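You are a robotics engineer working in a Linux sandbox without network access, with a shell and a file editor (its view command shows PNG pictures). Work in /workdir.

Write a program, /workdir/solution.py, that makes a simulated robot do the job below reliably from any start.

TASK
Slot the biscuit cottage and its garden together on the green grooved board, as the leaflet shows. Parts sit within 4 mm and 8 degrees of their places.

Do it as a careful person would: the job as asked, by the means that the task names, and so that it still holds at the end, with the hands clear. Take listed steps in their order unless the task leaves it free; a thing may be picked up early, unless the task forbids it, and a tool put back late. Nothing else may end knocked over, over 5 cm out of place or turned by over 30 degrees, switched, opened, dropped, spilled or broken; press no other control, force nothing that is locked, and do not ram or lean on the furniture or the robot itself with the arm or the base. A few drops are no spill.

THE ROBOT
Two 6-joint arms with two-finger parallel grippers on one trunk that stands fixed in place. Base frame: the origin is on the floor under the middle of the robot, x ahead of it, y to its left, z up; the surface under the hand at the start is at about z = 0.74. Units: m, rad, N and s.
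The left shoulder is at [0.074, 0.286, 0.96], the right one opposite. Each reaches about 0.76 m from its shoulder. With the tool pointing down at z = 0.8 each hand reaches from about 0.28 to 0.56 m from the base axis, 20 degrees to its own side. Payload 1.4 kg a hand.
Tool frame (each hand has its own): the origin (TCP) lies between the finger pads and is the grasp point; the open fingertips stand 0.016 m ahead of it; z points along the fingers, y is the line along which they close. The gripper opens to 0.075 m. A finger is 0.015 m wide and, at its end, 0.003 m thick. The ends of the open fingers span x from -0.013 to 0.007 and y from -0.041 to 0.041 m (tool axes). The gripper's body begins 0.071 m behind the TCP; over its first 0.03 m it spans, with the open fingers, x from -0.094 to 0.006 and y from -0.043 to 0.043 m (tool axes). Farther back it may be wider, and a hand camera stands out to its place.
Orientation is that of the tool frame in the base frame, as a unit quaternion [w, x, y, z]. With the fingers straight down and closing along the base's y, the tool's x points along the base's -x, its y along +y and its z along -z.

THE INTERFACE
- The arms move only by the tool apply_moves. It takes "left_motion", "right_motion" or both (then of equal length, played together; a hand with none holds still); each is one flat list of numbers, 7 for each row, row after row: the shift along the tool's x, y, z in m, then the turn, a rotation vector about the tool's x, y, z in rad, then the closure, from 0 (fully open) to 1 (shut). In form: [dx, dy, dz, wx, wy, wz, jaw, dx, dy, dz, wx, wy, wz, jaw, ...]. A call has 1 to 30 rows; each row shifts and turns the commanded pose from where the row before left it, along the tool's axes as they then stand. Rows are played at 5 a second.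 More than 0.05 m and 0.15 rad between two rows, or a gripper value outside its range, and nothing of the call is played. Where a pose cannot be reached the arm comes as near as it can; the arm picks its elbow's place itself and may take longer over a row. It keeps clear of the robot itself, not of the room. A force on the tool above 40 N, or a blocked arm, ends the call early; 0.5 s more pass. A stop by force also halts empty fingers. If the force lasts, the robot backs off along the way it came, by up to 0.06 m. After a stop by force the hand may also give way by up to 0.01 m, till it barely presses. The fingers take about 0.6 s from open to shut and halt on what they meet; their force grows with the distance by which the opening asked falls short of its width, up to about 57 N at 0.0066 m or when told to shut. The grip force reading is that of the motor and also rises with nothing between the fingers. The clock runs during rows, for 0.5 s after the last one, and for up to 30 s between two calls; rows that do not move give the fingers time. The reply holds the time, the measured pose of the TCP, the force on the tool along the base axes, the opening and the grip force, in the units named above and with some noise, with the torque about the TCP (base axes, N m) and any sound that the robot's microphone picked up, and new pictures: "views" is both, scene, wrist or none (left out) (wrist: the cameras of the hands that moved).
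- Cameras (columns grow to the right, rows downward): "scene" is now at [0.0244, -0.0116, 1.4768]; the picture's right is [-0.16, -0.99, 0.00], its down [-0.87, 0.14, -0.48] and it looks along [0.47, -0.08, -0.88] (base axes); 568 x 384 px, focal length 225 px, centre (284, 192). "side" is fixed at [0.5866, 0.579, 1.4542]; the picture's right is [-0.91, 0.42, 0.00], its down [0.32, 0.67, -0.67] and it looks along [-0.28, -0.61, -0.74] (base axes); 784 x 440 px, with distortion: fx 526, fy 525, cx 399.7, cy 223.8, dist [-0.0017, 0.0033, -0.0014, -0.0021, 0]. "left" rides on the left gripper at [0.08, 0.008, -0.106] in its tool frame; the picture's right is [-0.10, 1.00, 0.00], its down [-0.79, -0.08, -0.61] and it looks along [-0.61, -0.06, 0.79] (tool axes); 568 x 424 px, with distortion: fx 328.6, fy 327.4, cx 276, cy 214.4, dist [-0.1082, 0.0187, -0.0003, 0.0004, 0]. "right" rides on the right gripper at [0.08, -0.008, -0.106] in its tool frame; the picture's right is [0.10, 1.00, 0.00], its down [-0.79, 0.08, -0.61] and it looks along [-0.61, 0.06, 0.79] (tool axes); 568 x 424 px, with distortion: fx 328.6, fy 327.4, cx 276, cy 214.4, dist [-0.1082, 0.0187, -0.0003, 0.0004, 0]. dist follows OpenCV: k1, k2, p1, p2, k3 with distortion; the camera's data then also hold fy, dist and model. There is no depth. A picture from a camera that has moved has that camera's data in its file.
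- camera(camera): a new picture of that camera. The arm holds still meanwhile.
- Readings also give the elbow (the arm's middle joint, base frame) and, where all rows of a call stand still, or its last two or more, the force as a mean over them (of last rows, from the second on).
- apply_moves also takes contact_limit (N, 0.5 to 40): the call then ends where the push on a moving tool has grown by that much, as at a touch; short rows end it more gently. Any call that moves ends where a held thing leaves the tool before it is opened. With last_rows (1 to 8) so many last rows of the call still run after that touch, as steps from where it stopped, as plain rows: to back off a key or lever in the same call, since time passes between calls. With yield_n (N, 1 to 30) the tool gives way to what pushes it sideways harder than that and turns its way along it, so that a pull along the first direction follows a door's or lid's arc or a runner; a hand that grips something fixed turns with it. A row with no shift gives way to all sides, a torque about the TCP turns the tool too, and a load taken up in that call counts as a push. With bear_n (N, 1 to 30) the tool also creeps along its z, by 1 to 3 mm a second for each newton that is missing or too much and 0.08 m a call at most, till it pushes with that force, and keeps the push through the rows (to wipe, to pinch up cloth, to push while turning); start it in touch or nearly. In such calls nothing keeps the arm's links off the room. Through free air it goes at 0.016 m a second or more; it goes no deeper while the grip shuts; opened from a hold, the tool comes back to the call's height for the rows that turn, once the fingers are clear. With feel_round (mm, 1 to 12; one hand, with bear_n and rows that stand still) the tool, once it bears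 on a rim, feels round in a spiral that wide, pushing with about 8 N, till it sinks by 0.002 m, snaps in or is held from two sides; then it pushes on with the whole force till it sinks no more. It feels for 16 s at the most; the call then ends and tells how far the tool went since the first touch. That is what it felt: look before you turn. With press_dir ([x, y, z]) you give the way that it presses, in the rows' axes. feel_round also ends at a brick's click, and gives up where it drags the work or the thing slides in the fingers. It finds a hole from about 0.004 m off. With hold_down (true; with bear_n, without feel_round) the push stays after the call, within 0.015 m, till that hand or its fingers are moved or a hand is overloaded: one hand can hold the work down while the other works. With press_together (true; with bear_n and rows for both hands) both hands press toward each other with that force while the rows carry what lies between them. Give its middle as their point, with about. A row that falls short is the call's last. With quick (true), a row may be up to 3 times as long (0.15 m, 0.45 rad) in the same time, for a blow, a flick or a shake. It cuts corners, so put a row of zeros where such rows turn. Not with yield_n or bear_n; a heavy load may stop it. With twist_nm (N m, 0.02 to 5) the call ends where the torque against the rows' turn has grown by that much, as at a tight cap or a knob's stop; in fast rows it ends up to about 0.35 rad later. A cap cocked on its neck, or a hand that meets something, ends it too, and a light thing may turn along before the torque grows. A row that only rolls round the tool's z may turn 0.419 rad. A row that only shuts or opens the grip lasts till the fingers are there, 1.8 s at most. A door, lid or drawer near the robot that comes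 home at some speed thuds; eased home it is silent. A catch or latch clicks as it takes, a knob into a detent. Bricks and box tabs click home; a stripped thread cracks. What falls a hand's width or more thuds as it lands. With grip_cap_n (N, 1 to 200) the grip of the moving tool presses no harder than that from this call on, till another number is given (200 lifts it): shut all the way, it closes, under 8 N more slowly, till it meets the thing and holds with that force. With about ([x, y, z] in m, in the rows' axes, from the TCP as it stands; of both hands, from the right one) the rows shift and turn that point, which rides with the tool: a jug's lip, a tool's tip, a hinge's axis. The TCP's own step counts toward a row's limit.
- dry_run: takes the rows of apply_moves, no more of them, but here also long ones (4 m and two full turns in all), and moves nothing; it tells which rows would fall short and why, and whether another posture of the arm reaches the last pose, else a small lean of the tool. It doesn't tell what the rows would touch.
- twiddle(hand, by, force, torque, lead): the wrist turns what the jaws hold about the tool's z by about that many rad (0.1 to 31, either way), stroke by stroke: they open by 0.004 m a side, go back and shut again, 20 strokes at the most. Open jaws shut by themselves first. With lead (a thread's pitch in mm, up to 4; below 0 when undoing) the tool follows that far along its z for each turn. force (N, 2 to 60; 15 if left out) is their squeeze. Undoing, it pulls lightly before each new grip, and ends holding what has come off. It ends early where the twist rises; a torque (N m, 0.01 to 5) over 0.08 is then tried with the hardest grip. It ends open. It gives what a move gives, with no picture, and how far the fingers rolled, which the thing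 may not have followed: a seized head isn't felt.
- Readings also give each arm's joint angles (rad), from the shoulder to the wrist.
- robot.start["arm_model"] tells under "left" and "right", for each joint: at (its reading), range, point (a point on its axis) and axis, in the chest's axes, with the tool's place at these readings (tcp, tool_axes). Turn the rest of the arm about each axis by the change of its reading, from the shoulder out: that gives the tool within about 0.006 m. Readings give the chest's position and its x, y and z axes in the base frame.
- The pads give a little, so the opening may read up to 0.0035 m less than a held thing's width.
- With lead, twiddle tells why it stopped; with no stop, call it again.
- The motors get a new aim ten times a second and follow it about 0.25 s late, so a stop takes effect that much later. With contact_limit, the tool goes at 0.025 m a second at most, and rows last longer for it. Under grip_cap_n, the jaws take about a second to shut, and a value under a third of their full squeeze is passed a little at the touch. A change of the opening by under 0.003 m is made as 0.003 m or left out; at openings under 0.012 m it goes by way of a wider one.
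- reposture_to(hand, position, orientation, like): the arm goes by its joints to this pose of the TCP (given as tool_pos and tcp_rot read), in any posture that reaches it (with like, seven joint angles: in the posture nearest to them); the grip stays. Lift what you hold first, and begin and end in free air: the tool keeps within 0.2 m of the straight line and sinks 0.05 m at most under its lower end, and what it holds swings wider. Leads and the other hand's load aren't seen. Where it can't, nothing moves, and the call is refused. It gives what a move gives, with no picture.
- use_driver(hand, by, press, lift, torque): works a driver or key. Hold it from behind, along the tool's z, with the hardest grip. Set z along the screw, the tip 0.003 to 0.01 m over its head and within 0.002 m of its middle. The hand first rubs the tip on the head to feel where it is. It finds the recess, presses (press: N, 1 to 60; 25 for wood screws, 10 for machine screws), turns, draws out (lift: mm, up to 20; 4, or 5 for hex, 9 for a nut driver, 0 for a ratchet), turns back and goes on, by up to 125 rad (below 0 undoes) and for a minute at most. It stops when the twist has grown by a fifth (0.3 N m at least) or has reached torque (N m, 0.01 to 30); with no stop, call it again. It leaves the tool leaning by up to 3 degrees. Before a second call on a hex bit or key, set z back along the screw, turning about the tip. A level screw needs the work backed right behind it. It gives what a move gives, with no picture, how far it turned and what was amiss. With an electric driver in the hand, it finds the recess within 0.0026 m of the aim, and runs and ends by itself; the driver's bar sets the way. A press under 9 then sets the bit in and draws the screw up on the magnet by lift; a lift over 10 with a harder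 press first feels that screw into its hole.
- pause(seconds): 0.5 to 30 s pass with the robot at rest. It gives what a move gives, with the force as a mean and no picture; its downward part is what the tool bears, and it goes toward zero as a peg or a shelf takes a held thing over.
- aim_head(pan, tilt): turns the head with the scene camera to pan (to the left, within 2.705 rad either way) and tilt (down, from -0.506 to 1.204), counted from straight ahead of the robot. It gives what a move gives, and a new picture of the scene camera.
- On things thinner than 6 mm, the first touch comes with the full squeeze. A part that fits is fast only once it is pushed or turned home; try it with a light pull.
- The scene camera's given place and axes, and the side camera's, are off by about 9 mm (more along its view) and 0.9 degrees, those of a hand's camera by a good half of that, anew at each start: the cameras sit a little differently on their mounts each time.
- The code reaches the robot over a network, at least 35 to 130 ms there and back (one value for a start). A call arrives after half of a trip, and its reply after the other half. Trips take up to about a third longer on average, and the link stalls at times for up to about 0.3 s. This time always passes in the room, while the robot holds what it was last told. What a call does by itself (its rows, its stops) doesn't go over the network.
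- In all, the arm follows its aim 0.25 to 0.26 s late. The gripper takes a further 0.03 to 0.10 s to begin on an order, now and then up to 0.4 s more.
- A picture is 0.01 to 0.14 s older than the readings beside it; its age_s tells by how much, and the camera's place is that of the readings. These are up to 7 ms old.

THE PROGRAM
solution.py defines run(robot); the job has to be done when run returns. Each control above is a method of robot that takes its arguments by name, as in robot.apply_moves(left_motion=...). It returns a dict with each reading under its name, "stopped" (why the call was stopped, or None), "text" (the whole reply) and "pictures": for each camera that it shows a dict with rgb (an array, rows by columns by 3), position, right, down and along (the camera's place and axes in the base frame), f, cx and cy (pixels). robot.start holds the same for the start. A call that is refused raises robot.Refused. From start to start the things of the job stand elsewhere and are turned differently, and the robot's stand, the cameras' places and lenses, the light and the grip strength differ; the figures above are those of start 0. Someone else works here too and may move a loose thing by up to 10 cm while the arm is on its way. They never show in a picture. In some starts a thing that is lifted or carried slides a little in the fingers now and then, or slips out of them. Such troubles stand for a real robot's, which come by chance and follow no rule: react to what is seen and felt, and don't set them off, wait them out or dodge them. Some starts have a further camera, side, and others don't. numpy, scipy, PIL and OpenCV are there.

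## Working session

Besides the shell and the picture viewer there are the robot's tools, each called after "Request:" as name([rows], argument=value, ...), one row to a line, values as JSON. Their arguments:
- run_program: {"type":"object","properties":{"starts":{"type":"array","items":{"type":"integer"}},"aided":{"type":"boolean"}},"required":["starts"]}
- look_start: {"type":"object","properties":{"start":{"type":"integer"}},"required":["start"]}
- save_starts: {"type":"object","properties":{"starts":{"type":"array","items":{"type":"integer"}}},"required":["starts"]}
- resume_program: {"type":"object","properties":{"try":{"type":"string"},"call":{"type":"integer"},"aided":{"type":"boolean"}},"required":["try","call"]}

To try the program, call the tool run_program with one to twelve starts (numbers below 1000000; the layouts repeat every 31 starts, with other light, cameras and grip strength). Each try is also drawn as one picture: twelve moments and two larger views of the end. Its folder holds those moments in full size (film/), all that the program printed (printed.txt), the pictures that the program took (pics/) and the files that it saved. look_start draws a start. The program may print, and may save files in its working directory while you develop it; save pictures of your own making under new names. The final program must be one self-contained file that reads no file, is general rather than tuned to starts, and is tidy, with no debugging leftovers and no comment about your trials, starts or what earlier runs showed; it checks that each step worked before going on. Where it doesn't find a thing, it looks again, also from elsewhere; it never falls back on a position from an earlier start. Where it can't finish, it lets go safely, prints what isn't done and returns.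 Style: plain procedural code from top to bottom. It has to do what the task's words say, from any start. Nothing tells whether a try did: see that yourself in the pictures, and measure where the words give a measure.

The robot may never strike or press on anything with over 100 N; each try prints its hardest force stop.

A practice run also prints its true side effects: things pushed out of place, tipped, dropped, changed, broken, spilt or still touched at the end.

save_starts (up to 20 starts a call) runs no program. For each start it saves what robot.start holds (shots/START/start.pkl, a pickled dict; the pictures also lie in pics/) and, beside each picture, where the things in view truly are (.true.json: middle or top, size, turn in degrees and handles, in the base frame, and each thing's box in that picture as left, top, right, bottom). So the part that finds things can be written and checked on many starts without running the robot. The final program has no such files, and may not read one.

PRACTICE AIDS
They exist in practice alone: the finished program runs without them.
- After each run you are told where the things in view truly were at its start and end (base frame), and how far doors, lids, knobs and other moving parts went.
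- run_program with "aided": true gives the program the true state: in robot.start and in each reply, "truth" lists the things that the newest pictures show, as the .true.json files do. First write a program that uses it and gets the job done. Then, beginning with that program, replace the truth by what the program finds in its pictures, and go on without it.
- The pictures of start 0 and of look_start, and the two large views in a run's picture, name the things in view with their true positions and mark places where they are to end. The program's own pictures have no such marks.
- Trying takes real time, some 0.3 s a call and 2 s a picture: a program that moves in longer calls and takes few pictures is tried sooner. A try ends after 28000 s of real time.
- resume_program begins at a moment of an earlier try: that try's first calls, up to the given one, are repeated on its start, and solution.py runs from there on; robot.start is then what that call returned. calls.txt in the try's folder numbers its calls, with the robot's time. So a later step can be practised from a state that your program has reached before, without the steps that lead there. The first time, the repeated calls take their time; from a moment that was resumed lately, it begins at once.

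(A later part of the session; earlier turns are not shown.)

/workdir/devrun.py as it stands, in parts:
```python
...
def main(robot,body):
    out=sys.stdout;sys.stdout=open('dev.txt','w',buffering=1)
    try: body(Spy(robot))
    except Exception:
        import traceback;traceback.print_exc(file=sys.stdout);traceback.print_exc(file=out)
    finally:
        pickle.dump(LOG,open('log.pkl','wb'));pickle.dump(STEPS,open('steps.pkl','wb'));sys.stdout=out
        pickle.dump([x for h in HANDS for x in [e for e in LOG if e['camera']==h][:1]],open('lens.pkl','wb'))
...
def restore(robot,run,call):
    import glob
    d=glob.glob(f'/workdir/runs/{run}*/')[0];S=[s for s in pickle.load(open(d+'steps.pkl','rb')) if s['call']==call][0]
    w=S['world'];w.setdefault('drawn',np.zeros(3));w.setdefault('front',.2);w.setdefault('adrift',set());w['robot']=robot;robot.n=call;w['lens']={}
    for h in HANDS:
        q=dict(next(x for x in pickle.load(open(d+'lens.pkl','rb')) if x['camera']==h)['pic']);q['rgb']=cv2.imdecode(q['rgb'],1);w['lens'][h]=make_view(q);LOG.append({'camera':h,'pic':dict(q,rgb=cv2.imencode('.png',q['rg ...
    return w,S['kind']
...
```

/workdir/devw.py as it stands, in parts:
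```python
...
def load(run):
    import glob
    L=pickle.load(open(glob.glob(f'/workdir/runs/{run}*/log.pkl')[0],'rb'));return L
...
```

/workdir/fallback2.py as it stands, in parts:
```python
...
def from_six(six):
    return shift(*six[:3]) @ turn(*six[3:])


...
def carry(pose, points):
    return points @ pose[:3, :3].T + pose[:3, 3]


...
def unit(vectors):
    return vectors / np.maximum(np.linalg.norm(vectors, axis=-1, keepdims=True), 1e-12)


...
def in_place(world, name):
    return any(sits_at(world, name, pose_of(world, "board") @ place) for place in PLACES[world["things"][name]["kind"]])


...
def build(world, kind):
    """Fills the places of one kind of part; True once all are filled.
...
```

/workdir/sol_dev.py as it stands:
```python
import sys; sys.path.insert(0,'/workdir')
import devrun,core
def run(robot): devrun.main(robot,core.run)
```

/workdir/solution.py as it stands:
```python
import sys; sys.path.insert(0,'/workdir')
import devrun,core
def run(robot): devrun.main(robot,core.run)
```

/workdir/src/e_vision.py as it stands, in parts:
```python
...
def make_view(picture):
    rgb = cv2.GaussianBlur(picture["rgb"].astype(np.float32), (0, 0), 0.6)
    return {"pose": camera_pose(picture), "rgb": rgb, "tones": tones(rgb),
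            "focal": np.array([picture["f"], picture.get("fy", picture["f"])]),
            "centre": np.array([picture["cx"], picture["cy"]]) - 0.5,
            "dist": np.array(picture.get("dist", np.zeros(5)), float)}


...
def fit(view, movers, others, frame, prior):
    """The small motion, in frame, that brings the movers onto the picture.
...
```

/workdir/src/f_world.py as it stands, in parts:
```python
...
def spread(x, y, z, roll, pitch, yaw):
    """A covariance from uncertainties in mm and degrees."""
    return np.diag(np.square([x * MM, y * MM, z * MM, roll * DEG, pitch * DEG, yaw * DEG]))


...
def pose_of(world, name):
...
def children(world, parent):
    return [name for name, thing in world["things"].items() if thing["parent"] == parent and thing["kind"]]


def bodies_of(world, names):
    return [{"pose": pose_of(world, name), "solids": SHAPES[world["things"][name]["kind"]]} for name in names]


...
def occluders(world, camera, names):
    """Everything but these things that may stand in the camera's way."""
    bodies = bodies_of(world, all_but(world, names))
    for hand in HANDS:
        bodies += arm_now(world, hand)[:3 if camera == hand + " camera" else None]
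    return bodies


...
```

View /workdir/v/o1.png

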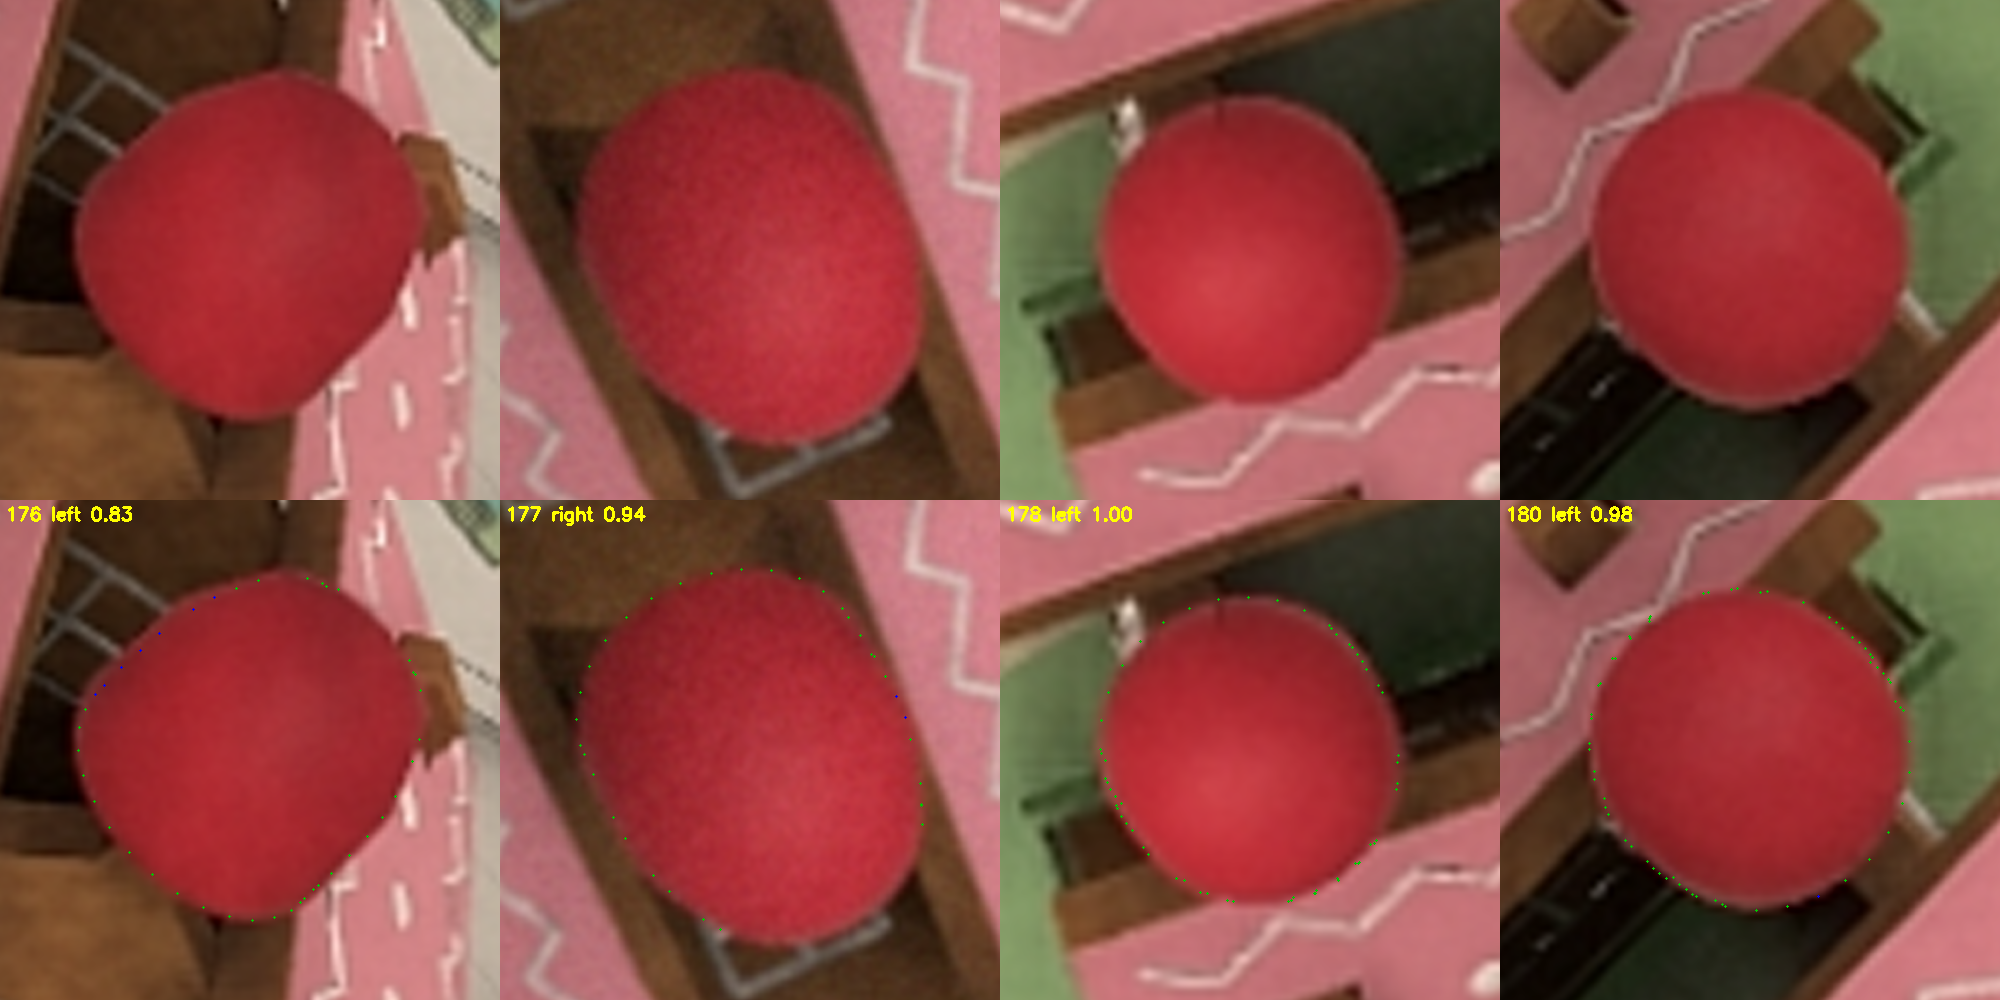

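View /workdir/v/o2.png

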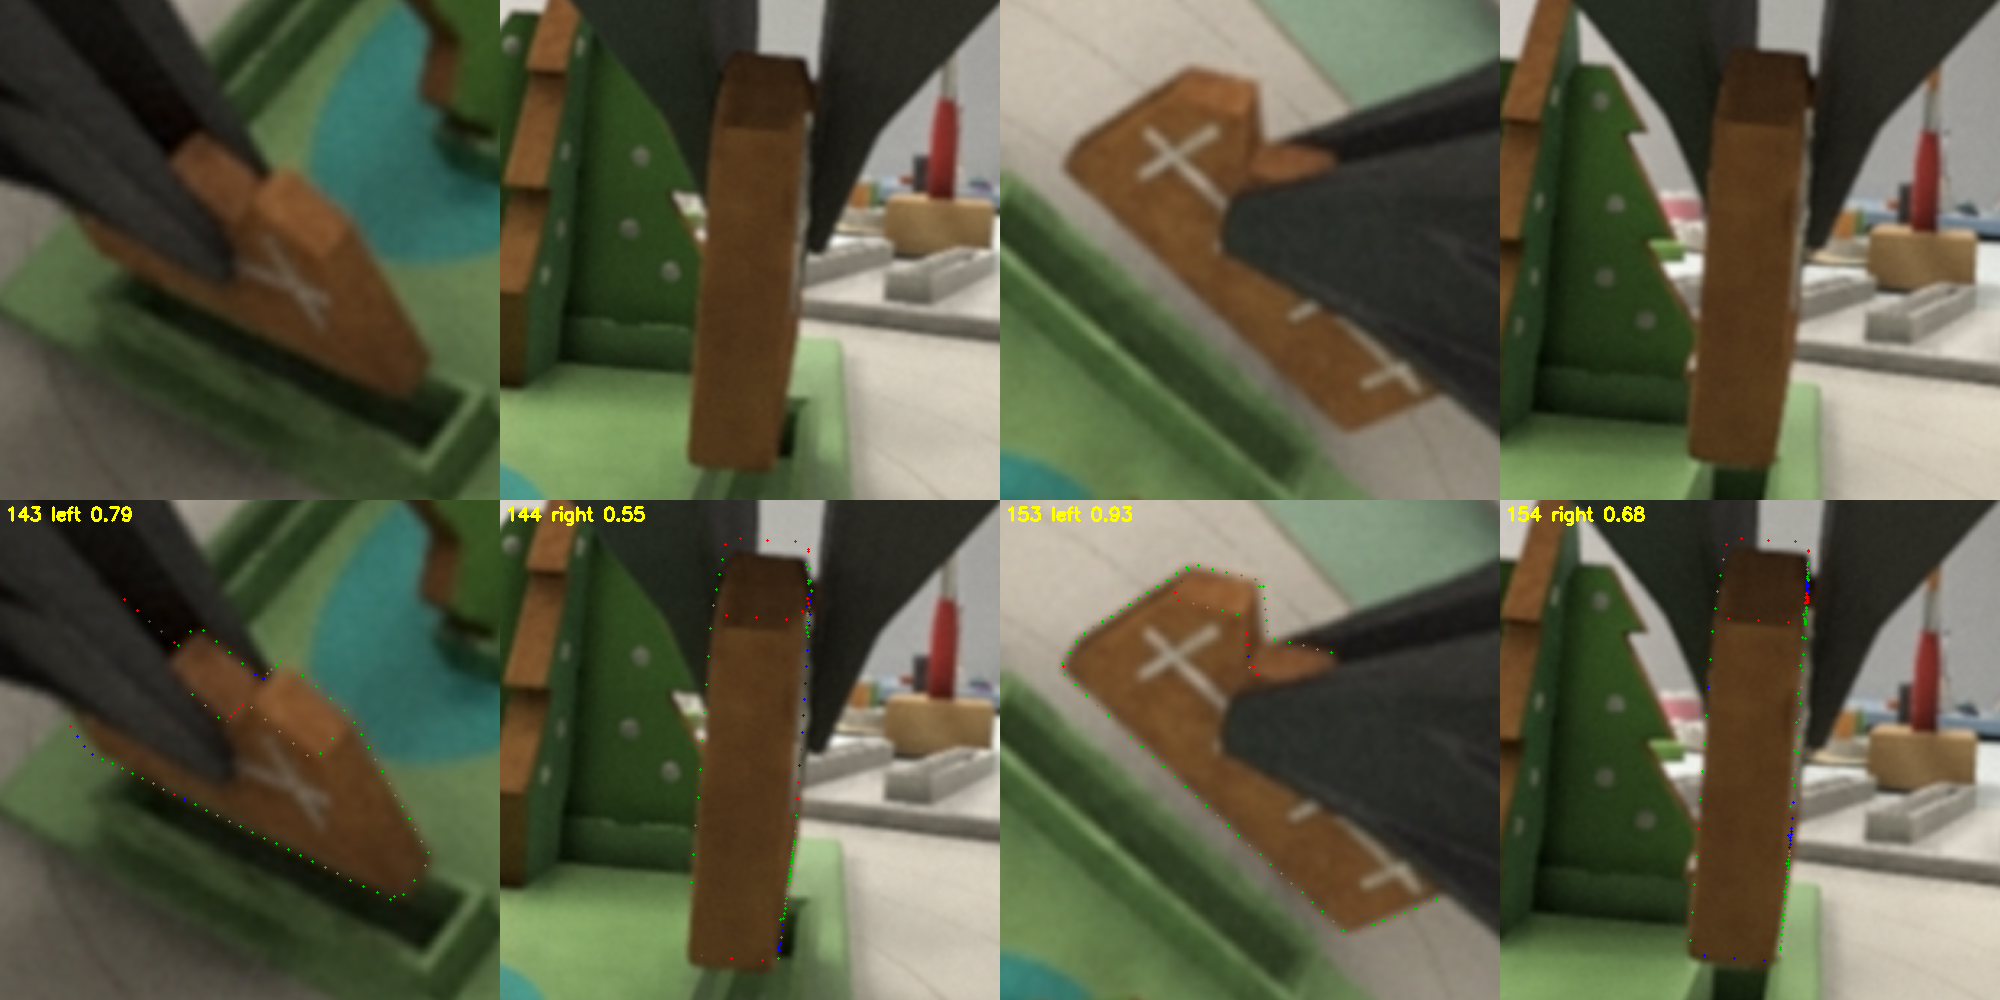

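```bash
cd /workdir && cat > v/size.py <<'EOF'
"""size.py A|C: how much nearer than they are do seated parts look (percent of the distance)"""
import sys,os; sys.path.insert(0,'/workdir')
import core
from core import *
import glob,pickle,copy
V=sys.argv[1]
if V=='A': exec(open('/workdir/src_v13/e_vision.py').read(),core.__dict__)
elif V!='C': exec(open(f'/workdir/v/var{V}.py').read(),core.__dict__)
if not os.path.exists('/workdir/v/late.pkl'):
    C=[]
    for d in sorted(glob.glob('/workdir/runs/07[234]_*/log.pkl')):
        L=[e for e in pickle.load(open(d,'rb')) if e['camera'] in HANDS and 'after' in e]
        C+=[(d.split('/')[-2],e['after'],e['pic'],e['camera']) for e in L[len(L)*6//10::9]]
    pickle.dump(C,open('/workdir/v/late.pkl','wb'))
R=[]
for run,w,q,cam in pickle.load(open('/workdir/v/late.pkl','rb')):
    q=dict(q);q['rgb']=cv2.imdecode(q['rgb'],1);v=make_view(q);v['camera']=cam+' camera';v['pose']=pose_of(w,v['camera']);B=pose_of(w,'board')
    if np.linalg.norm((B-v['pose'])[:3,3])>0.4: continue
    for name in children(w,'board'):
        k=w['things'][name]['kind']
        if k in COVERED or not in_place(w,name): continue
        f=pose_of(w,name);s=carry(inv(f),v['pose'][:3,3]);prior=spread(1,1,1,1.5,1,1);prior[:3,:3]+=np.outer(s,s)*.05**2
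        if k in HALF_OUTLINES and abs(unit(s)[1])<.3: continue
        r=core.fit(v,bodies_of(w,[name]),occluders(w,v['camera'],[name]),f,prior)
        if r and r['count']>25 and r['share']>.55:
            mid=SKINS[k].mean(0);u=unit(s-mid);d=np.linalg.norm(s-mid)
            R.append((run,k,d,100*(carry(from_six(r['six']),mid)-mid)@u/d,100*np.sqrt(u@r['cov'][:3,:3]@u)/d))
pickle.dump(R,open(f'/workdir/v/size{V}.pkl','wb'))
for k in ORDER:
    for lo,hi in((0,.2),(.2,.3),(.3,1)):
        a=np.array([r[2:] for r in R if r[1]==k and lo<r[2]<=hi])
        if len(a)>3: print('%-13s %.1f-%.1f n %3d median %+.2f mad-sigma %.2f claimed %.2f'%(k,lo,hi,len(a),np.median(a[:,1]),1.48*np.median(abs(a[:,1]-np.median(a[:,1]))),np.median(a[:,2])))
EOF
(sleep 50; timeout 500 python3 v/size.py A > v/sA.txt 2>&1) & timeout 550 python3 v/size.py C > v/sC.txt 2>&1; wait; paste v/sA.txt v/sC.txt | cut -c1-160
```

```text
pointed tree  0.0-0.2 n   6 median -2.87 mad-sigma 1.01 claimed 1.34	pointed tree  0.0-0.2 n   6 median -2.73 mad-sigma 0.84 claimed 1.29
pointed tree  0.2-0.3 n  21 median -0.54 mad-sigma 0.47 claimed 0.69	pointed tree  0.2-0.3 n  20 median -0.57 mad-sigma 0.33 claimed 0.79
pointed tree  0.3-1.0 n  36 median -0.34 mad-sigma 0.49 claimed 1.42	pointed tree  0.3-1.0 n  36 median -0.31 mad-sigma 0.52 claimed 1.57
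roof          0.0-0.2 n  50 median -0.30 mad-sigma 0.55 claimed 0.83	roof          0.0-0.2 n  51 median -0.23 mad-sigma 0.52 claimed 0.82
roof          0.2-0.3 n  91 median -0.72 mad-sigma 0.95 claimed 1.27	roof          0.2-0.3 n  94 median -0.59 mad-sigma 0.88 claimed 1.30
roof          0.3-1.0 n  25 median -0.47 mad-sigma 1.14 claimed 1.40	roof          0.3-1.0 n  24 median -0.24 mad-sigma 1.14 claimed 1.39
toadstool     0.0-0.2 n  19 median -0.07 mad-sigma 0.79 claimed 1.11	toadstool     0.0-0.2 n  19 median -0.22 mad-sigma 0.89 claimed 1.18
toadstool     0.2-0.3 n  33 median -1.59 mad-sigma 0.51 claimed 1.13	toadstool     0.2-0.3 n  30 median -1.61 mad-sigma 0.39 claimed 1.12
frog          0.0-0.2 n  23 median -1.37 mad-sigma 1.12 claimed 0.66	frog          0.0-0.2 n  23 median -1.65 mad-sigma 1.18 claimed 0.66
frog          0.2-0.3 n  27 median -1.23 mad-sigma 0.48 claimed 0.76	frog          0.2-0.3 n  27 median -1.41 mad-sigma 0.53 claimed 0.79
frog          0.3-1.0 n  10 median -1.51 mad-sigma 0.53 claimed 1.32	frog          0.3-1.0 n  10 median -1.50 mad-sigma 0.38 claimed 1.33
gumdrop       0.0-0.2 n  17 median +2.02 mad-sigma 1.41 claimed 1.08	gumdrop       0.0-0.2 n  15 median +2.42 mad-sigma 1.42 claimed 0.89
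gumdrop       0.2-0.3 n  20 median +1.28 mad-sigma 1.88 claimed 1.38	gumdrop       0.2-0.3 n  16 median +1.97 mad-sigma 1.40 claimed 1.14
gumdrop       0.3-1.0 n  13 median -1.49 mad-sigma 2.66 claimed 1.87	gumdrop       0.3-1.0 n  12 median -0.45 mad-sigma 3.02 claimed 1.85
gate          0.0-0.2 n  28 median -1.22 mad-sigma 0.59 claimed 0.79	gate          0.0-0.2 n  29 median -1.63 mad-sigma 0.43 claimed 0.78
gate          0.2-0.3 n   9 median -0.89 mad-sigma 0.16 claimed 1.24	gate          0.2-0.3 n   9 median -1.18 mad-sigma 0.30 claimed 1.19
gate          0.3-1.0 n   6 median -0.74 mad-sigma 1.43 claimed 1.65	gate          0.3-1.0 n   6 median -1.13 mad-sigma 1.29 claimed 1.62
fence         0.0-0.2 n  20 median -0.75 mad-sigma 1.11 claimed 0.81	fence         0.0-0.2 n  18 median -0.56 mad-sigma 0.68 claimed 0.87
fence         0.2-0.3 n  28 median -0.74 mad-sigma 0.86 claimed 1.55	fence         0.2-0.3 n  24 median -0.35 mad-sigma 0.48 claimed 1.48
fence         0.3-1.0 n  11 median -0.26 mad-sigma 0.53 claimed 1.19	fence         0.3-1.0 n  10 median -0.32 mad-sigma 0.54 claimed 1.21
```

```bash
cd /workdir && cat res.py; python3 res.py 074_start164 502 1; cat solution.py; python3 - <<'EOF'
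import pickle
S=pickle.load(open('/workdir/runs/074_start164/steps.pkl','rb'));print([(s['call'],s['kind']) for s in S])
EOF
```

```text
import sys
open('/workdir/solution.py','w').write(f'''import sys; sys.path.insert(0,'/workdir')
import devrun,core
from core import *
def body(robot):
    w,kind=devrun.restore(robot,'{sys.argv[1]}',{sys.argv[2]})
    for k in ORDER[ORDER.index(kind):][:{sys.argv[3]}]:
        if not core.build(w,k): break
def run(robot): devrun.main(robot,body)
''')
import sys; sys.path.insert(0,'/workdir')
import devrun,core
from core import *
def body(robot):
    w,kind=devrun.restore(robot,'074_start164',502)
    for k in ORDER[ORDER.index(kind):][:1]:
        if not core.build(w,k): break
def run(robot): devrun.main(robot,body)
[(38, 'cleft tree'), (77, 'cleft tree'), (104, 'wall'), (140, 'wall'), (181, 'pointed tree'), (226, 'gable'), (266, 'gable'), (296, 'roof'), (328, 'roof'), (375, 'toadstool'), (403, 'frog'), (432, 'gumdrop'), (464, 'gumdrop'), (489, 'gate'), (502, 'fence'), (966, 'fence'), (970, 'cleft tree')]
```

```bash
cd /workdir && cat > solution.py <<'EOF'
import sys; sys.path.insert(0,'/workdir')
import devrun,core
from core import *
def body(robot):
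    w,kind=devrun.restore(robot,'074_start164',502)
    g=core.set_in
    def once(*a):
        g(*a); raise SystemError('enough')
    core.set_in=once
    try: core.build(w,'fence')
    except SystemError: pass
def run(robot): devrun.main(robot,body)
EOF
```

```text
(no output)
```

Request:
resume_program(try="074_start164", call=502, aided=true)

```text
start 164: the program ran to its end; ended at 947 s after 26 calls; force stops 0; side effects: none; picture: runs/075_start164/film.png
truly, at the start (base frame, m): grooved board middle [0.454, 0.017, 0.747], turned 7.0 degrees; wall biscuit middle [0.543, 0.256, 0.778], turned -100.0 degrees; wall biscuit middle [0.502, 0.264, 0.778], turned -100.0 degrees; gable biscuit middle [0.626, 0.241, 0.807], turned -100.0 degrees; gable biscuit middle [0.585, 0.248, 0.807], turned -100.0 degrees; cleft tree biscuit middle [0.57, -0.34, 0.784], turned -77.0 degrees; pointed tree biscuit middle [0.594, -0.24, 0.793], turned -77.0 degrees; frog biscuit middle [0.55, -0.25, 0.775], turned -77.0 degrees; toadstool biscuit middle [0.526, -0.349, 0.772], turned -77.0 degrees; fence biscuit middle [0.482, -0.359, 0.767], turned -77.0 degrees; fence biscuit middle [0.462, -0.269, 0.767], turned -77.0 degrees; fence biscuit middle [0.438, -0.369, 0.767], turned -77.0 degrees; fence biscuit middle [0.418, -0.279, 0.767], turned -77.0 degrees; gate biscuit middle [0.506, -0.26, 0.771], turned -77.0 degrees; roof biscuit middle [0.421, 0.218, 0.744], turned -95.0 degrees; roof biscuit middle [0.318, 0.258, 0.744], turned -77.0 degrees
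truly, at the end (base frame, m): grooved board middle [0.425, 0.011, 0.747], turned 7.0 degrees; wall biscuit middle [0.412, 0.044, 0.775], turned -83.0 degrees; wall biscuit middle [0.341, 0.035, 0.775], turned -83.0 degrees; gable biscuit middle [0.373, 0.075, 0.804], turned -173.0 degrees; gable biscuit middle [0.381, 0.005, 0.804], turned -173.0 degrees; cleft tree biscuit middle [0.501, 0.075, 0.781], turned 7.0 degrees; pointed tree biscuit middle [0.501, 0.075, 0.79], turned -83.0 degrees; frog biscuit middle [0.491, -0.016, 0.772], turned 7.0 degrees; toadstool biscuit middle [0.347, -0.052, 0.769], turned 7.0 degrees; fence biscuit middle [0.482, -0.36, 0.767], turned -77.0 degrees; fence biscuit middle [0.462, -0.27, 0.767], turned -77.0 degrees; fence biscuit middle [0.438, -0.369, 0.767], turned -78.0 degrees; fence biscuit middle [0.561, -0.013, 0.764], turned 97.0 degrees; gate biscuit middle [0.436, -0.081, 0.768], turned -173.0 degrees; roof biscuit middle [0.415, 0.044, 0.824], turned -83.0 degrees; roof biscuit middle [0.339, 0.035, 0.824], turned 97.0 degrees
```

```bash
cd /workdir && cut -c1-200 runs/075_start164/dev.txt; grep -n "" runs/074_start164/plays.txt | awk -F'[: ]' '$2>=514 && $2<=537' | cut -d: -f2- | cut -c1-190; grep -B30 "TAKE fence 1" runs/074_start164/dev.txt | head -34 | cut -c1-170
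```

```text
 810 TAKE fence 1 right face-56 at [ 0.  0. 30.] tilt 0 cost 2.2 to board [132. -40.] call 502
 822   travel left True [0.341 0.324 1.148] lead [ 1.4  1.3 -2. ] [-0.   0.1 -0.1] call 504
 825   travel right True [ 0.429 -0.284  0.821] lead [ 2.9 -0.   1.8] [ 0.  -0.3  0.1] call 506
 826    pic 2 right garden rack 0.84 rel 1.3 own [-0.6 -0.4 -0. ] [ 0. -0.  0.] 
 827    reach True [0.4 0.3 0.7] [ 0.4  0.1 -0.1] call 508
 828    reach True [ 0.2 -0.7 -1.2] [-0.1 -0.2 -0.4] call 509
 829    reach True [-0.1  0.9 -0.5] [-0.3 -0.1  0.1] call 510
 831    squeezed 7.8 9.3
 834    reach True [ 3.6 -2.3  2.5] [ 0.2 -0.1 -0.4] call 512
 834  took True 0.0078 9.6 call 512
 853   travel right True [ 0.568 -0.018  0.798] lead [ 2.1 -1.7  2.9] [ 0.3  0.1 -0.2] call 514
 863   travel left True [0.45  0.037 0.918] lead [ 0.2  1.6 -1.3] [-0.3 -0.   0.1] call 516
 863   watch left True dist 337.0
 864    pic 3 left  board 0.76 rel 1.7 own [ 0.8 -0.6  0. ] [0. 0. 0.] 
 864    pic 3 left  fence 1 0.97 rel 2.4 own [-0.9 -0.2  0.1] [-0.2 -0.3  0.2] TRUE-EST [-0.4 -1.1 -0.7] tilt 1/1
 867    pic 4 right board 0.67 rel 1.0 own [-0.   0.2 -0. ] [ 0. -0. -0.] 
 867    pic 4 right fence 1 0.71 rel 1.1 own [0.5 0.7 0.5] [ 0.1 -0.1  0.1] TRUE-EST [ 0.5 -1.5 -1.3] tilt 1/1
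 870    pic 5 right board 0.66 rel 0.8 own [-0.1  0.1 -0. ] [ 0. -0. -0.] 
 870   line True 25.3/3.7/3 13.4/0.4/1
 878   lower True 13.4/0.4/1 9.7/2.1/3 8.2/1.4/7 1.1/1.4/5
 882    pic 6 left  board 0.78 rel 0.3 own [ 0.4 -0.3  0. ] [0.  0.  0.1] 
 882    pic 6 left  fence 1 0.84 rel 1.3 own [-0.8  0.  -0.2] [0.  1.9 0. ] TRUE-EST [ 0.1 -1.  -0.7] tilt 0/2
 886    reach True [ 2.4 -0.6  0.5] [-0.1 -0.   0.2] call 527
 887    pic 7 left  board 0.77 rel 0.1 own [ 0.1 -0.1  0. ] [ 0.  -0.  -0.1] 
 887    pic 7 left  fence 1 0.85 rel 0.1 own [-0.1  0.   0.1] [0.1 0.2 0.1] TRUE-EST [ 0.1 -0.9 -0.1] tilt 0/0
 887  set True fence 1 misfit [0.1 0.2] pre 1.7/0.5/1 call 528 t 946.9
514 r t 928.0 pos [559.8 -15.6 803.8] lead [ 0.8  0.9 -3. ] [ 0.  -0.1  0.1] dq [ 1. 10. -8. -4. -0. -1.] q [ 0.31  1.22  0.8   0.8   0.99 -1.22] F [-4.7, -1.6, 0.7] 7.6 9.4
515 l t 932.8 pos [440.8  37.  920.9] lead [1.1 1.9 0.9] [ 0.3 -0.   0.2] dq [ 3.  1. -5.  6.  4.  1.] q [-0.66  0.54  1.39  0.8   0.17 -0.05] F [-1.2, 0.3, -0.4] 2.4 0.1
516 l t 934.0 pos [441.7  36.6 921.2] lead [0.2 2.3 0.6] [0.4 0.  0.1] dq [ 2. -1. -1.  6.  5.  3.] q [-0.66  0.54  1.39  0.8   0.17 -0.05] F [-1.2, 2.1, -0.2] 74.4 0.0
519 r t 936.2 pos [562.4 -13.5 795.1] lead [-0.2  1.2 -3.5] [-0.   0.  -0.1] dq [  2.   4.   6. -15.  -2.   5.] q [ 0.32  1.25  0.77  0.8   0.99 -1.22] F [-3.7, -2.0, 0.1] 7.6 9.2
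521 r t 937.5 pos [562.3 -12.7 795. ] lead [-1.2  1.  -4.4] [-0.1  0.1 -0. ] dq [  3.   2.  14. -18.  -1.   4.] q [ 0.32  1.25  0.78  0.79  0.98 -1.21] F [-1.0, -0.3, 0.8] 7.6 9.4
523 r t 938.8 pos [560.9 -13.4 791.2] lead [-0.7  1.6 -1.6] [-0.  -0.1  0. ] dq [  3.  -3.  13. -16.  -2.   5.] q [ 0.32  1.25  0.79  0.78  0.98 -1.21] F [1.1, 0.8, -0.4] 7.6 9.8
525 r t 940.1 pos [560.8 -13.2 791.3] lead [-0.   2.  -0.5] [ 0.1 -0.4 -0.2] dq [  4. -10.  25. -31.  -2.  11.] q [ 0.32  1.26  0.78  0.79  0.98 -1.22] F [-1.7, -0.8, -0.5] 7.6 10.1
527 r t 941.4 pos [560.2 -11.8 788.5] lead [1.  1.2 3.5] [ 0.1 -0.5 -0.1] dq [  2. -13.  13. -15.  -3.   6.] q [ 0.32  1.25  0.8   0.76  0.99 -1.21] F [-8.5, -1.5, 0.1] 7.6 9.2
529 r t 942.6 pos [560.9 -12.7 792.8] lead [1.3 1.3 3. ] [ 0.1 -0.8 -0. ] dq [  2. -13.  16. -19.  -4.   2.] q [ 0.32  1.25  0.79  0.78  0.98 -1.21] F [-1.9, 0.3, 0.0] 7.6 8.9
531 r t 944.1 pos [561.2 -12.2 789.6] lead [1.6 0.5 0.8] [ 0.1 -0.7 -0. ] dq [  1.  -6.  11. -17.  -2.  -0.] q [ 0.32  1.25  0.8   0.76  0.98 -1.21] F [2.5, 1.1, -0.6] 7.6 9.6
532 r t 945.3 pos [560.7 -11.8 786.8] lead [ 2.1 -0.8 -2. ] [-0.  -0.5 -0. ] dq [-2.  6. -5. -5. -2. -4.] q [ 0.32  1.25  0.81  0.75  0.98 -1.21] F [-11.6, -3.2, 1.0] 7.6 9.1
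533 r t 946.5 pos [562.3 -13.2 786.7] lead [ 0.8 -0.8 -7.4] [-0.3 -0.2  0.1] dq [-1. 17. -7. -6. -5. -7.] q [ 0.32  1.26  0.8   0.75  0.99 -1.21] F [-5.9, -0.7, 2.2] 7.6 9.3
534 r t 947.7 pos [561.7 -12.8 785.8] lead [  0.1  -1.5 -12.1] [-0.4 -0.2  0. ] dq [ -1.  18.   8. -22.  -8.  -6.] q [ 0.32  1.26  0.78  0.77  0.99 -1.21] F [-13.5, -3.6, 4.4] 7.6 9.2
535 r t 948.7 pos [562.  -12.1 787.5] lead [-0.3 -0.7 -1.7] [-0.1 -0.   0.2] dq [-1.  5. -4.  6.  0. -8.] q [ 0.32  1.26  0.79  0.76  0.99 -1.21] F [5.4, 0.4, -0.4] 7.6 9.5
536 r t 950.1 pos [560.6 -13.2 795. ] lead [1.1 0.4 3.4] [ 0.1 -0.6 -0.1] dq [  0. -13.  14. -14.  -1.   2.] q [ 0.32  1.26  0.76  0.81  0.99 -1.22] F [-1.7, 0.3, -0.9] 7.6 9.1
537 r t 951.1 pos [561.7 -12.4 799.1] lead [1.4 0.6 4.4] [ 0.  -0.6 -0.2] dq [  1. -15.  14. -14.  -4.   5.] q [ 0.32  1.24  0.78  0.79  0.99 -1.21] F [10.6, 1.6, -1.7] 7.6 9.2
 990    reach True [ 0.1 -0.9 -0.9] [-0.2  0.   0.1] call 468
 990    reach True [-0.6  0.1 -2.3] [0.1 0.  0.1] call 469
 992    reach True [0.2 0.3 1.4] [ 0.1 -0.1 -0. ] call 471
 994    squeezed 43.2 6.1
 997    reach True [-1.9  0.9 -3.4] [ 0.  -0.2 -0.1] call 475
 997  took True 0.0432 6.5 call 475
1005   travel right True [ 0.475 -0.075  0.799] lead [-1.   0.5  4. ] [ 0.2 -0.1  0.1] call 476
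1016   travel left True [0.462 0.099 0.931] lead [ 1.7 -0.5 -1.5] [0.  0.5 0.3] call 477
1016   watch left True dist 366.0
1017    pic 127 left  board 0.79 rel 1.4 own [ 0.  -0.2 -0. ] [-0. -0. -0.] 
1017    pic 127 left  gate 5 0.86 rel 0.7 own [ 0.  -0.1  0.4] [-0.9 -0.   0. ] 
1019    pic 128 right board 0.68 rel 1.1 own [-0.2  0.1  0. ] [-0. -0. -0.] 
1019    pic 128 right gate 5 0.95 rel 1.2 own [-0.2  0.6 -0.9] [ 0.6 -0.1 -0.2] 
1022    pic 129 right board 0.66 rel 0.4 own [-0.1  0.   0. ] [-0.  0. -0.] 
1022   line True 24.5/0.9/4 15.0/0.8/3
1029   lower True 15.0/0.8/3 7.4/0.9/1 6.6/1.9/6 -0.8/1.5/4
1033    pic 130 left  board 0.8 rel 0.5 own [ 0.2 -0.2 -0. ] [-0.  0.  0.] 
1033    pic 130 left  gate 5 0.77 rel 0.9 own [ 0.  -0.6  0. ] [-1.2  0.  -0. ] 
1037    reach True [0.5 0.7 1.8] [ 0.2 -0.  -0. ] call 488
1038    pic 131 left  board 0.82 rel 0.2 own [-0.  -0.1 -0. ] [-0. -0. -0.] 
1038    pic 131 left  gate 5 0.94 rel 0.5 own [ 0.4 -0.1 -0.2] [-0.   0.1 -0. ] 
1038  set True gate 5 misfit [0.5 0.1] pre -0.7/2.2/0 call 489 t 828.0
1114 RAKE board [464.   13.3 740. ] [0.1 0.2 7.5] way [-0.99 -0.13] 40.0 call 489
1133   travel right True [ 0.35  -0.316  1.15 ] lead [ 2.5  0.7 -1.1] [ 0.1 -0.6 -0. ] call 490
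1137   travel left True [ 0.338 -0.012  0.799] lead [ 5.3 -0.8  1.4] [-0.1  0.5  0.3] call 491
1138    pic 132 left  board 0.67 rel 1.5 own [-0.2 -0.3  0. ] [0.  0.  0.1] 
1140    reach True [-0.2 -0.7 -0.8] [-0.  -0.2  0.2] call 493
1141    reach True [-0.2 -0.  -0.9] [-0.1  0.1  0. ] call 494
1170    pic 133 left  board 0.68 rel 8.3 own [ 6.7 -2.5  0. ] [ 0.  -0.  -0.3] 
1170  raked True board [433.4   6.4 740.1] [0.1 0.2 7.3]
1184 TAKE fence 1 right face-56 at [ 0.  0. 30.] tilt 0 cost 2.2 to board [132. -40.] call 502
```

```bash
cd /workdir && cp sol_dev.py solution.py && cat > v/low.py <<'EOF'
import glob,sys,re,collections
for pat in sys.argv[1:]:
    D=collections.defaultdict(list)
    for f in sorted(glob.glob(f'/workdir/runs/{pat}_*/dev.txt')):
        cur=None
        for l in open(f):
            if ' TAKE ' in l:
                m=re.search(r'TAKE (.*) \d (left|right) (face|edge)',l);cur=[];D[m[1],m[3]].append(cur)
            elif ' lower ' in l and cur is not None: cur.append('True' in l)
    print(pat)
    for k,v in sorted(D.items()):
        v=[x for x in v if x];print('  %-22s n %3d first %.2f'%(' '.join(k),len(v),sum(x[0] for x in v)/len(v)),sorted(len(x) for x in v if len(x)>1))
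EOF
python3 v/low.py '0[67][236]' 074
```

```text
0[67][236]
  cleft tree edge        n  24 first 0.88 [2, 2, 2, 2, 2, 2, 2]
  fence edge             n  70 first 0.84 [2, 2, 2, 2, 2, 2, 2, 2, 2, 2, 2, 3, 3, 5, 7, 8]
  fence face             n  22 first 0.77 [2, 3, 3, 5]
  frog edge              n  23 first 0.74 [2, 2, 2, 2, 3, 7]
  gable edge             n  47 first 1.00 [2]
  gable face             n   1 first 0.00 []
  gate edge              n  19 first 0.74 [2, 2, 2, 7]
  gate face              n   3 first 0.67 [2]
  gumdrop edge           n  49 first 1.00 [3]
  pointed tree edge      n  24 first 0.96 [2]
  roof edge              n  47 first 1.00 [2, 2, 2]
  toadstool edge         n  24 first 1.00 []
  toadstool face         n   1 first 1.00 []
  wall edge              n  47 first 0.87 [2, 2, 2, 2, 2, 2, 3, 8]
  wall face              n   1 first 1.00 []
074
  cleft tree edge        n   8 first 0.75 [2, 2]
  fence edge             n  19 first 0.95 [2, 2]
  fence face             n   6 first 0.67 [4, 28]
  frog edge              n   8 first 0.75 [2, 2]
  gable edge             n  16 first 1.00 []
  gate edge              n   6 first 1.00 []
  gate face              n   1 first 0.00 [3]
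  gumdrop edge           n  18 first 0.94 []
  pointed tree edge      n   8 first 1.00 []
  roof edge              n  16 first 1.00 [2]
  toadstool edge         n   7 first 0.86 [2]
  toadstool face         n   1 first 1.00 []
  wall edge              n  16 first 0.75 [2, 2, 2, 2, 2]
```

```bash
cd /workdir && python3 - <<'EOF'
import numpy as np
r=np.random.default_rng(0);N=200000;n=np.arange(16)
sp=lambda a,b,d:np.c_[a*np.sqrt(np.maximum(n-d,0))*np.cos(2.4*(n-d-1)),b*np.sqrt(np.maximum(n-d,0))*np.sin(2.4*(n-d-1))]
alt=lambda a,b,d:np.c_[a*np.sqrt(np.maximum(n-d,0))*(-1)**n,b*np.sqrt(np.maximum(n-d,0))*np.sin(n*1.1)]
P={'none':np.zeros((16,2)),'list':np.array([(0,0),(0,0),(1.8,0),(-1.8,0),(0,1.6),(0,-1.6),(3.4,0),(-3.4,0)]*2),'sp1':sp(1.1,.9,0),'sp2':sp(1.2,1,1),'alt':alt(1.0,.7,1),'alt0':alt(1.0,.7,0)}
for cap,sc,sy in(((1.5,2),.7,.6),((1.5,1.7),.5,.6),((2,2),1,.6)):
    s=r.standard_t(4,(N,1,2))*sy;e=r.normal(size=(N,16,2))*sc
    for k,p in P.items():
        ok=(np.abs(s+e+p)<cap).all(2);a=np.where(ok.any(1),ok.argmax(1)+1,17)
        print(cap,sc,k,'first %.2f mean %.2f >4 %.3f >8 %.4f >16 %.4f'%((a==1).mean(),a.mean(),(a>4).mean(),(a>8).mean(),(a>16).mean()))
EOF
```

```text
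(1.5, 2) 0.7 none first 0.80 mean 1.70 >4 0.045 >8 0.0279 >16 0.0197
(1.5, 2) 0.7 list first 0.80 mean 1.51 >4 0.034 >8 0.0108 >16 0.0052
(1.5, 2) 0.7 sp1 first 0.80 mean 1.51 >4 0.035 >8 0.0114 >16 0.0039
(1.5, 2) 0.7 sp2 first 0.80 mean 1.51 >4 0.036 >8 0.0124 >16 0.0035
(1.5, 2) 0.7 alt first 0.80 mean 1.57 >4 0.035 >8 0.0157 >16 0.0117
(1.5, 2) 0.7 alt0 first 0.80 mean 1.65 >4 0.042 >8 0.0207 >16 0.0172
(1.5, 1.7) 0.5 none first 0.83 mean 1.87 >4 0.060 >8 0.0429 >16 0.0326
(1.5, 1.7) 0.5 list first 0.83 mean 1.51 >4 0.042 >8 0.0114 >16 0.0068
(1.5, 1.7) 0.5 sp1 first 0.83 mean 1.49 >4 0.037 >8 0.0123 >16 0.0042
(1.5, 1.7) 0.5 sp2 first 0.83 mean 1.51 >4 0.044 >8 0.0140 >16 0.0037
(1.5, 1.7) 0.5 alt first 0.83 mean 1.64 >4 0.043 >8 0.0220 >16 0.0184
(1.5, 1.7) 0.5 alt0 first 0.83 mean 1.70 >4 0.048 >8 0.0267 >16 0.0239
(2, 2) 1 none first 0.78 mean 1.51 >4 0.027 >8 0.0135 >16 0.0083
(2, 2) 1 list first 0.78 mean 1.46 >4 0.029 >8 0.0083 >16 0.0037
(2, 2) 1 sp1 first 0.78 mean 1.47 >4 0.027 >8 0.0083 >16 0.0026
(2, 2) 1 sp2 first 0.78 mean 1.45 >4 0.027 >8 0.0085 >16 0.0024
(2, 2) 1 alt first 0.78 mean 1.48 >4 0.026 >8 0.0102 >16 0.0060
(2, 2) 1 alt0 first 0.78 mean 1.54 >4 0.033 >8 0.0121 >16 0.0075
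```

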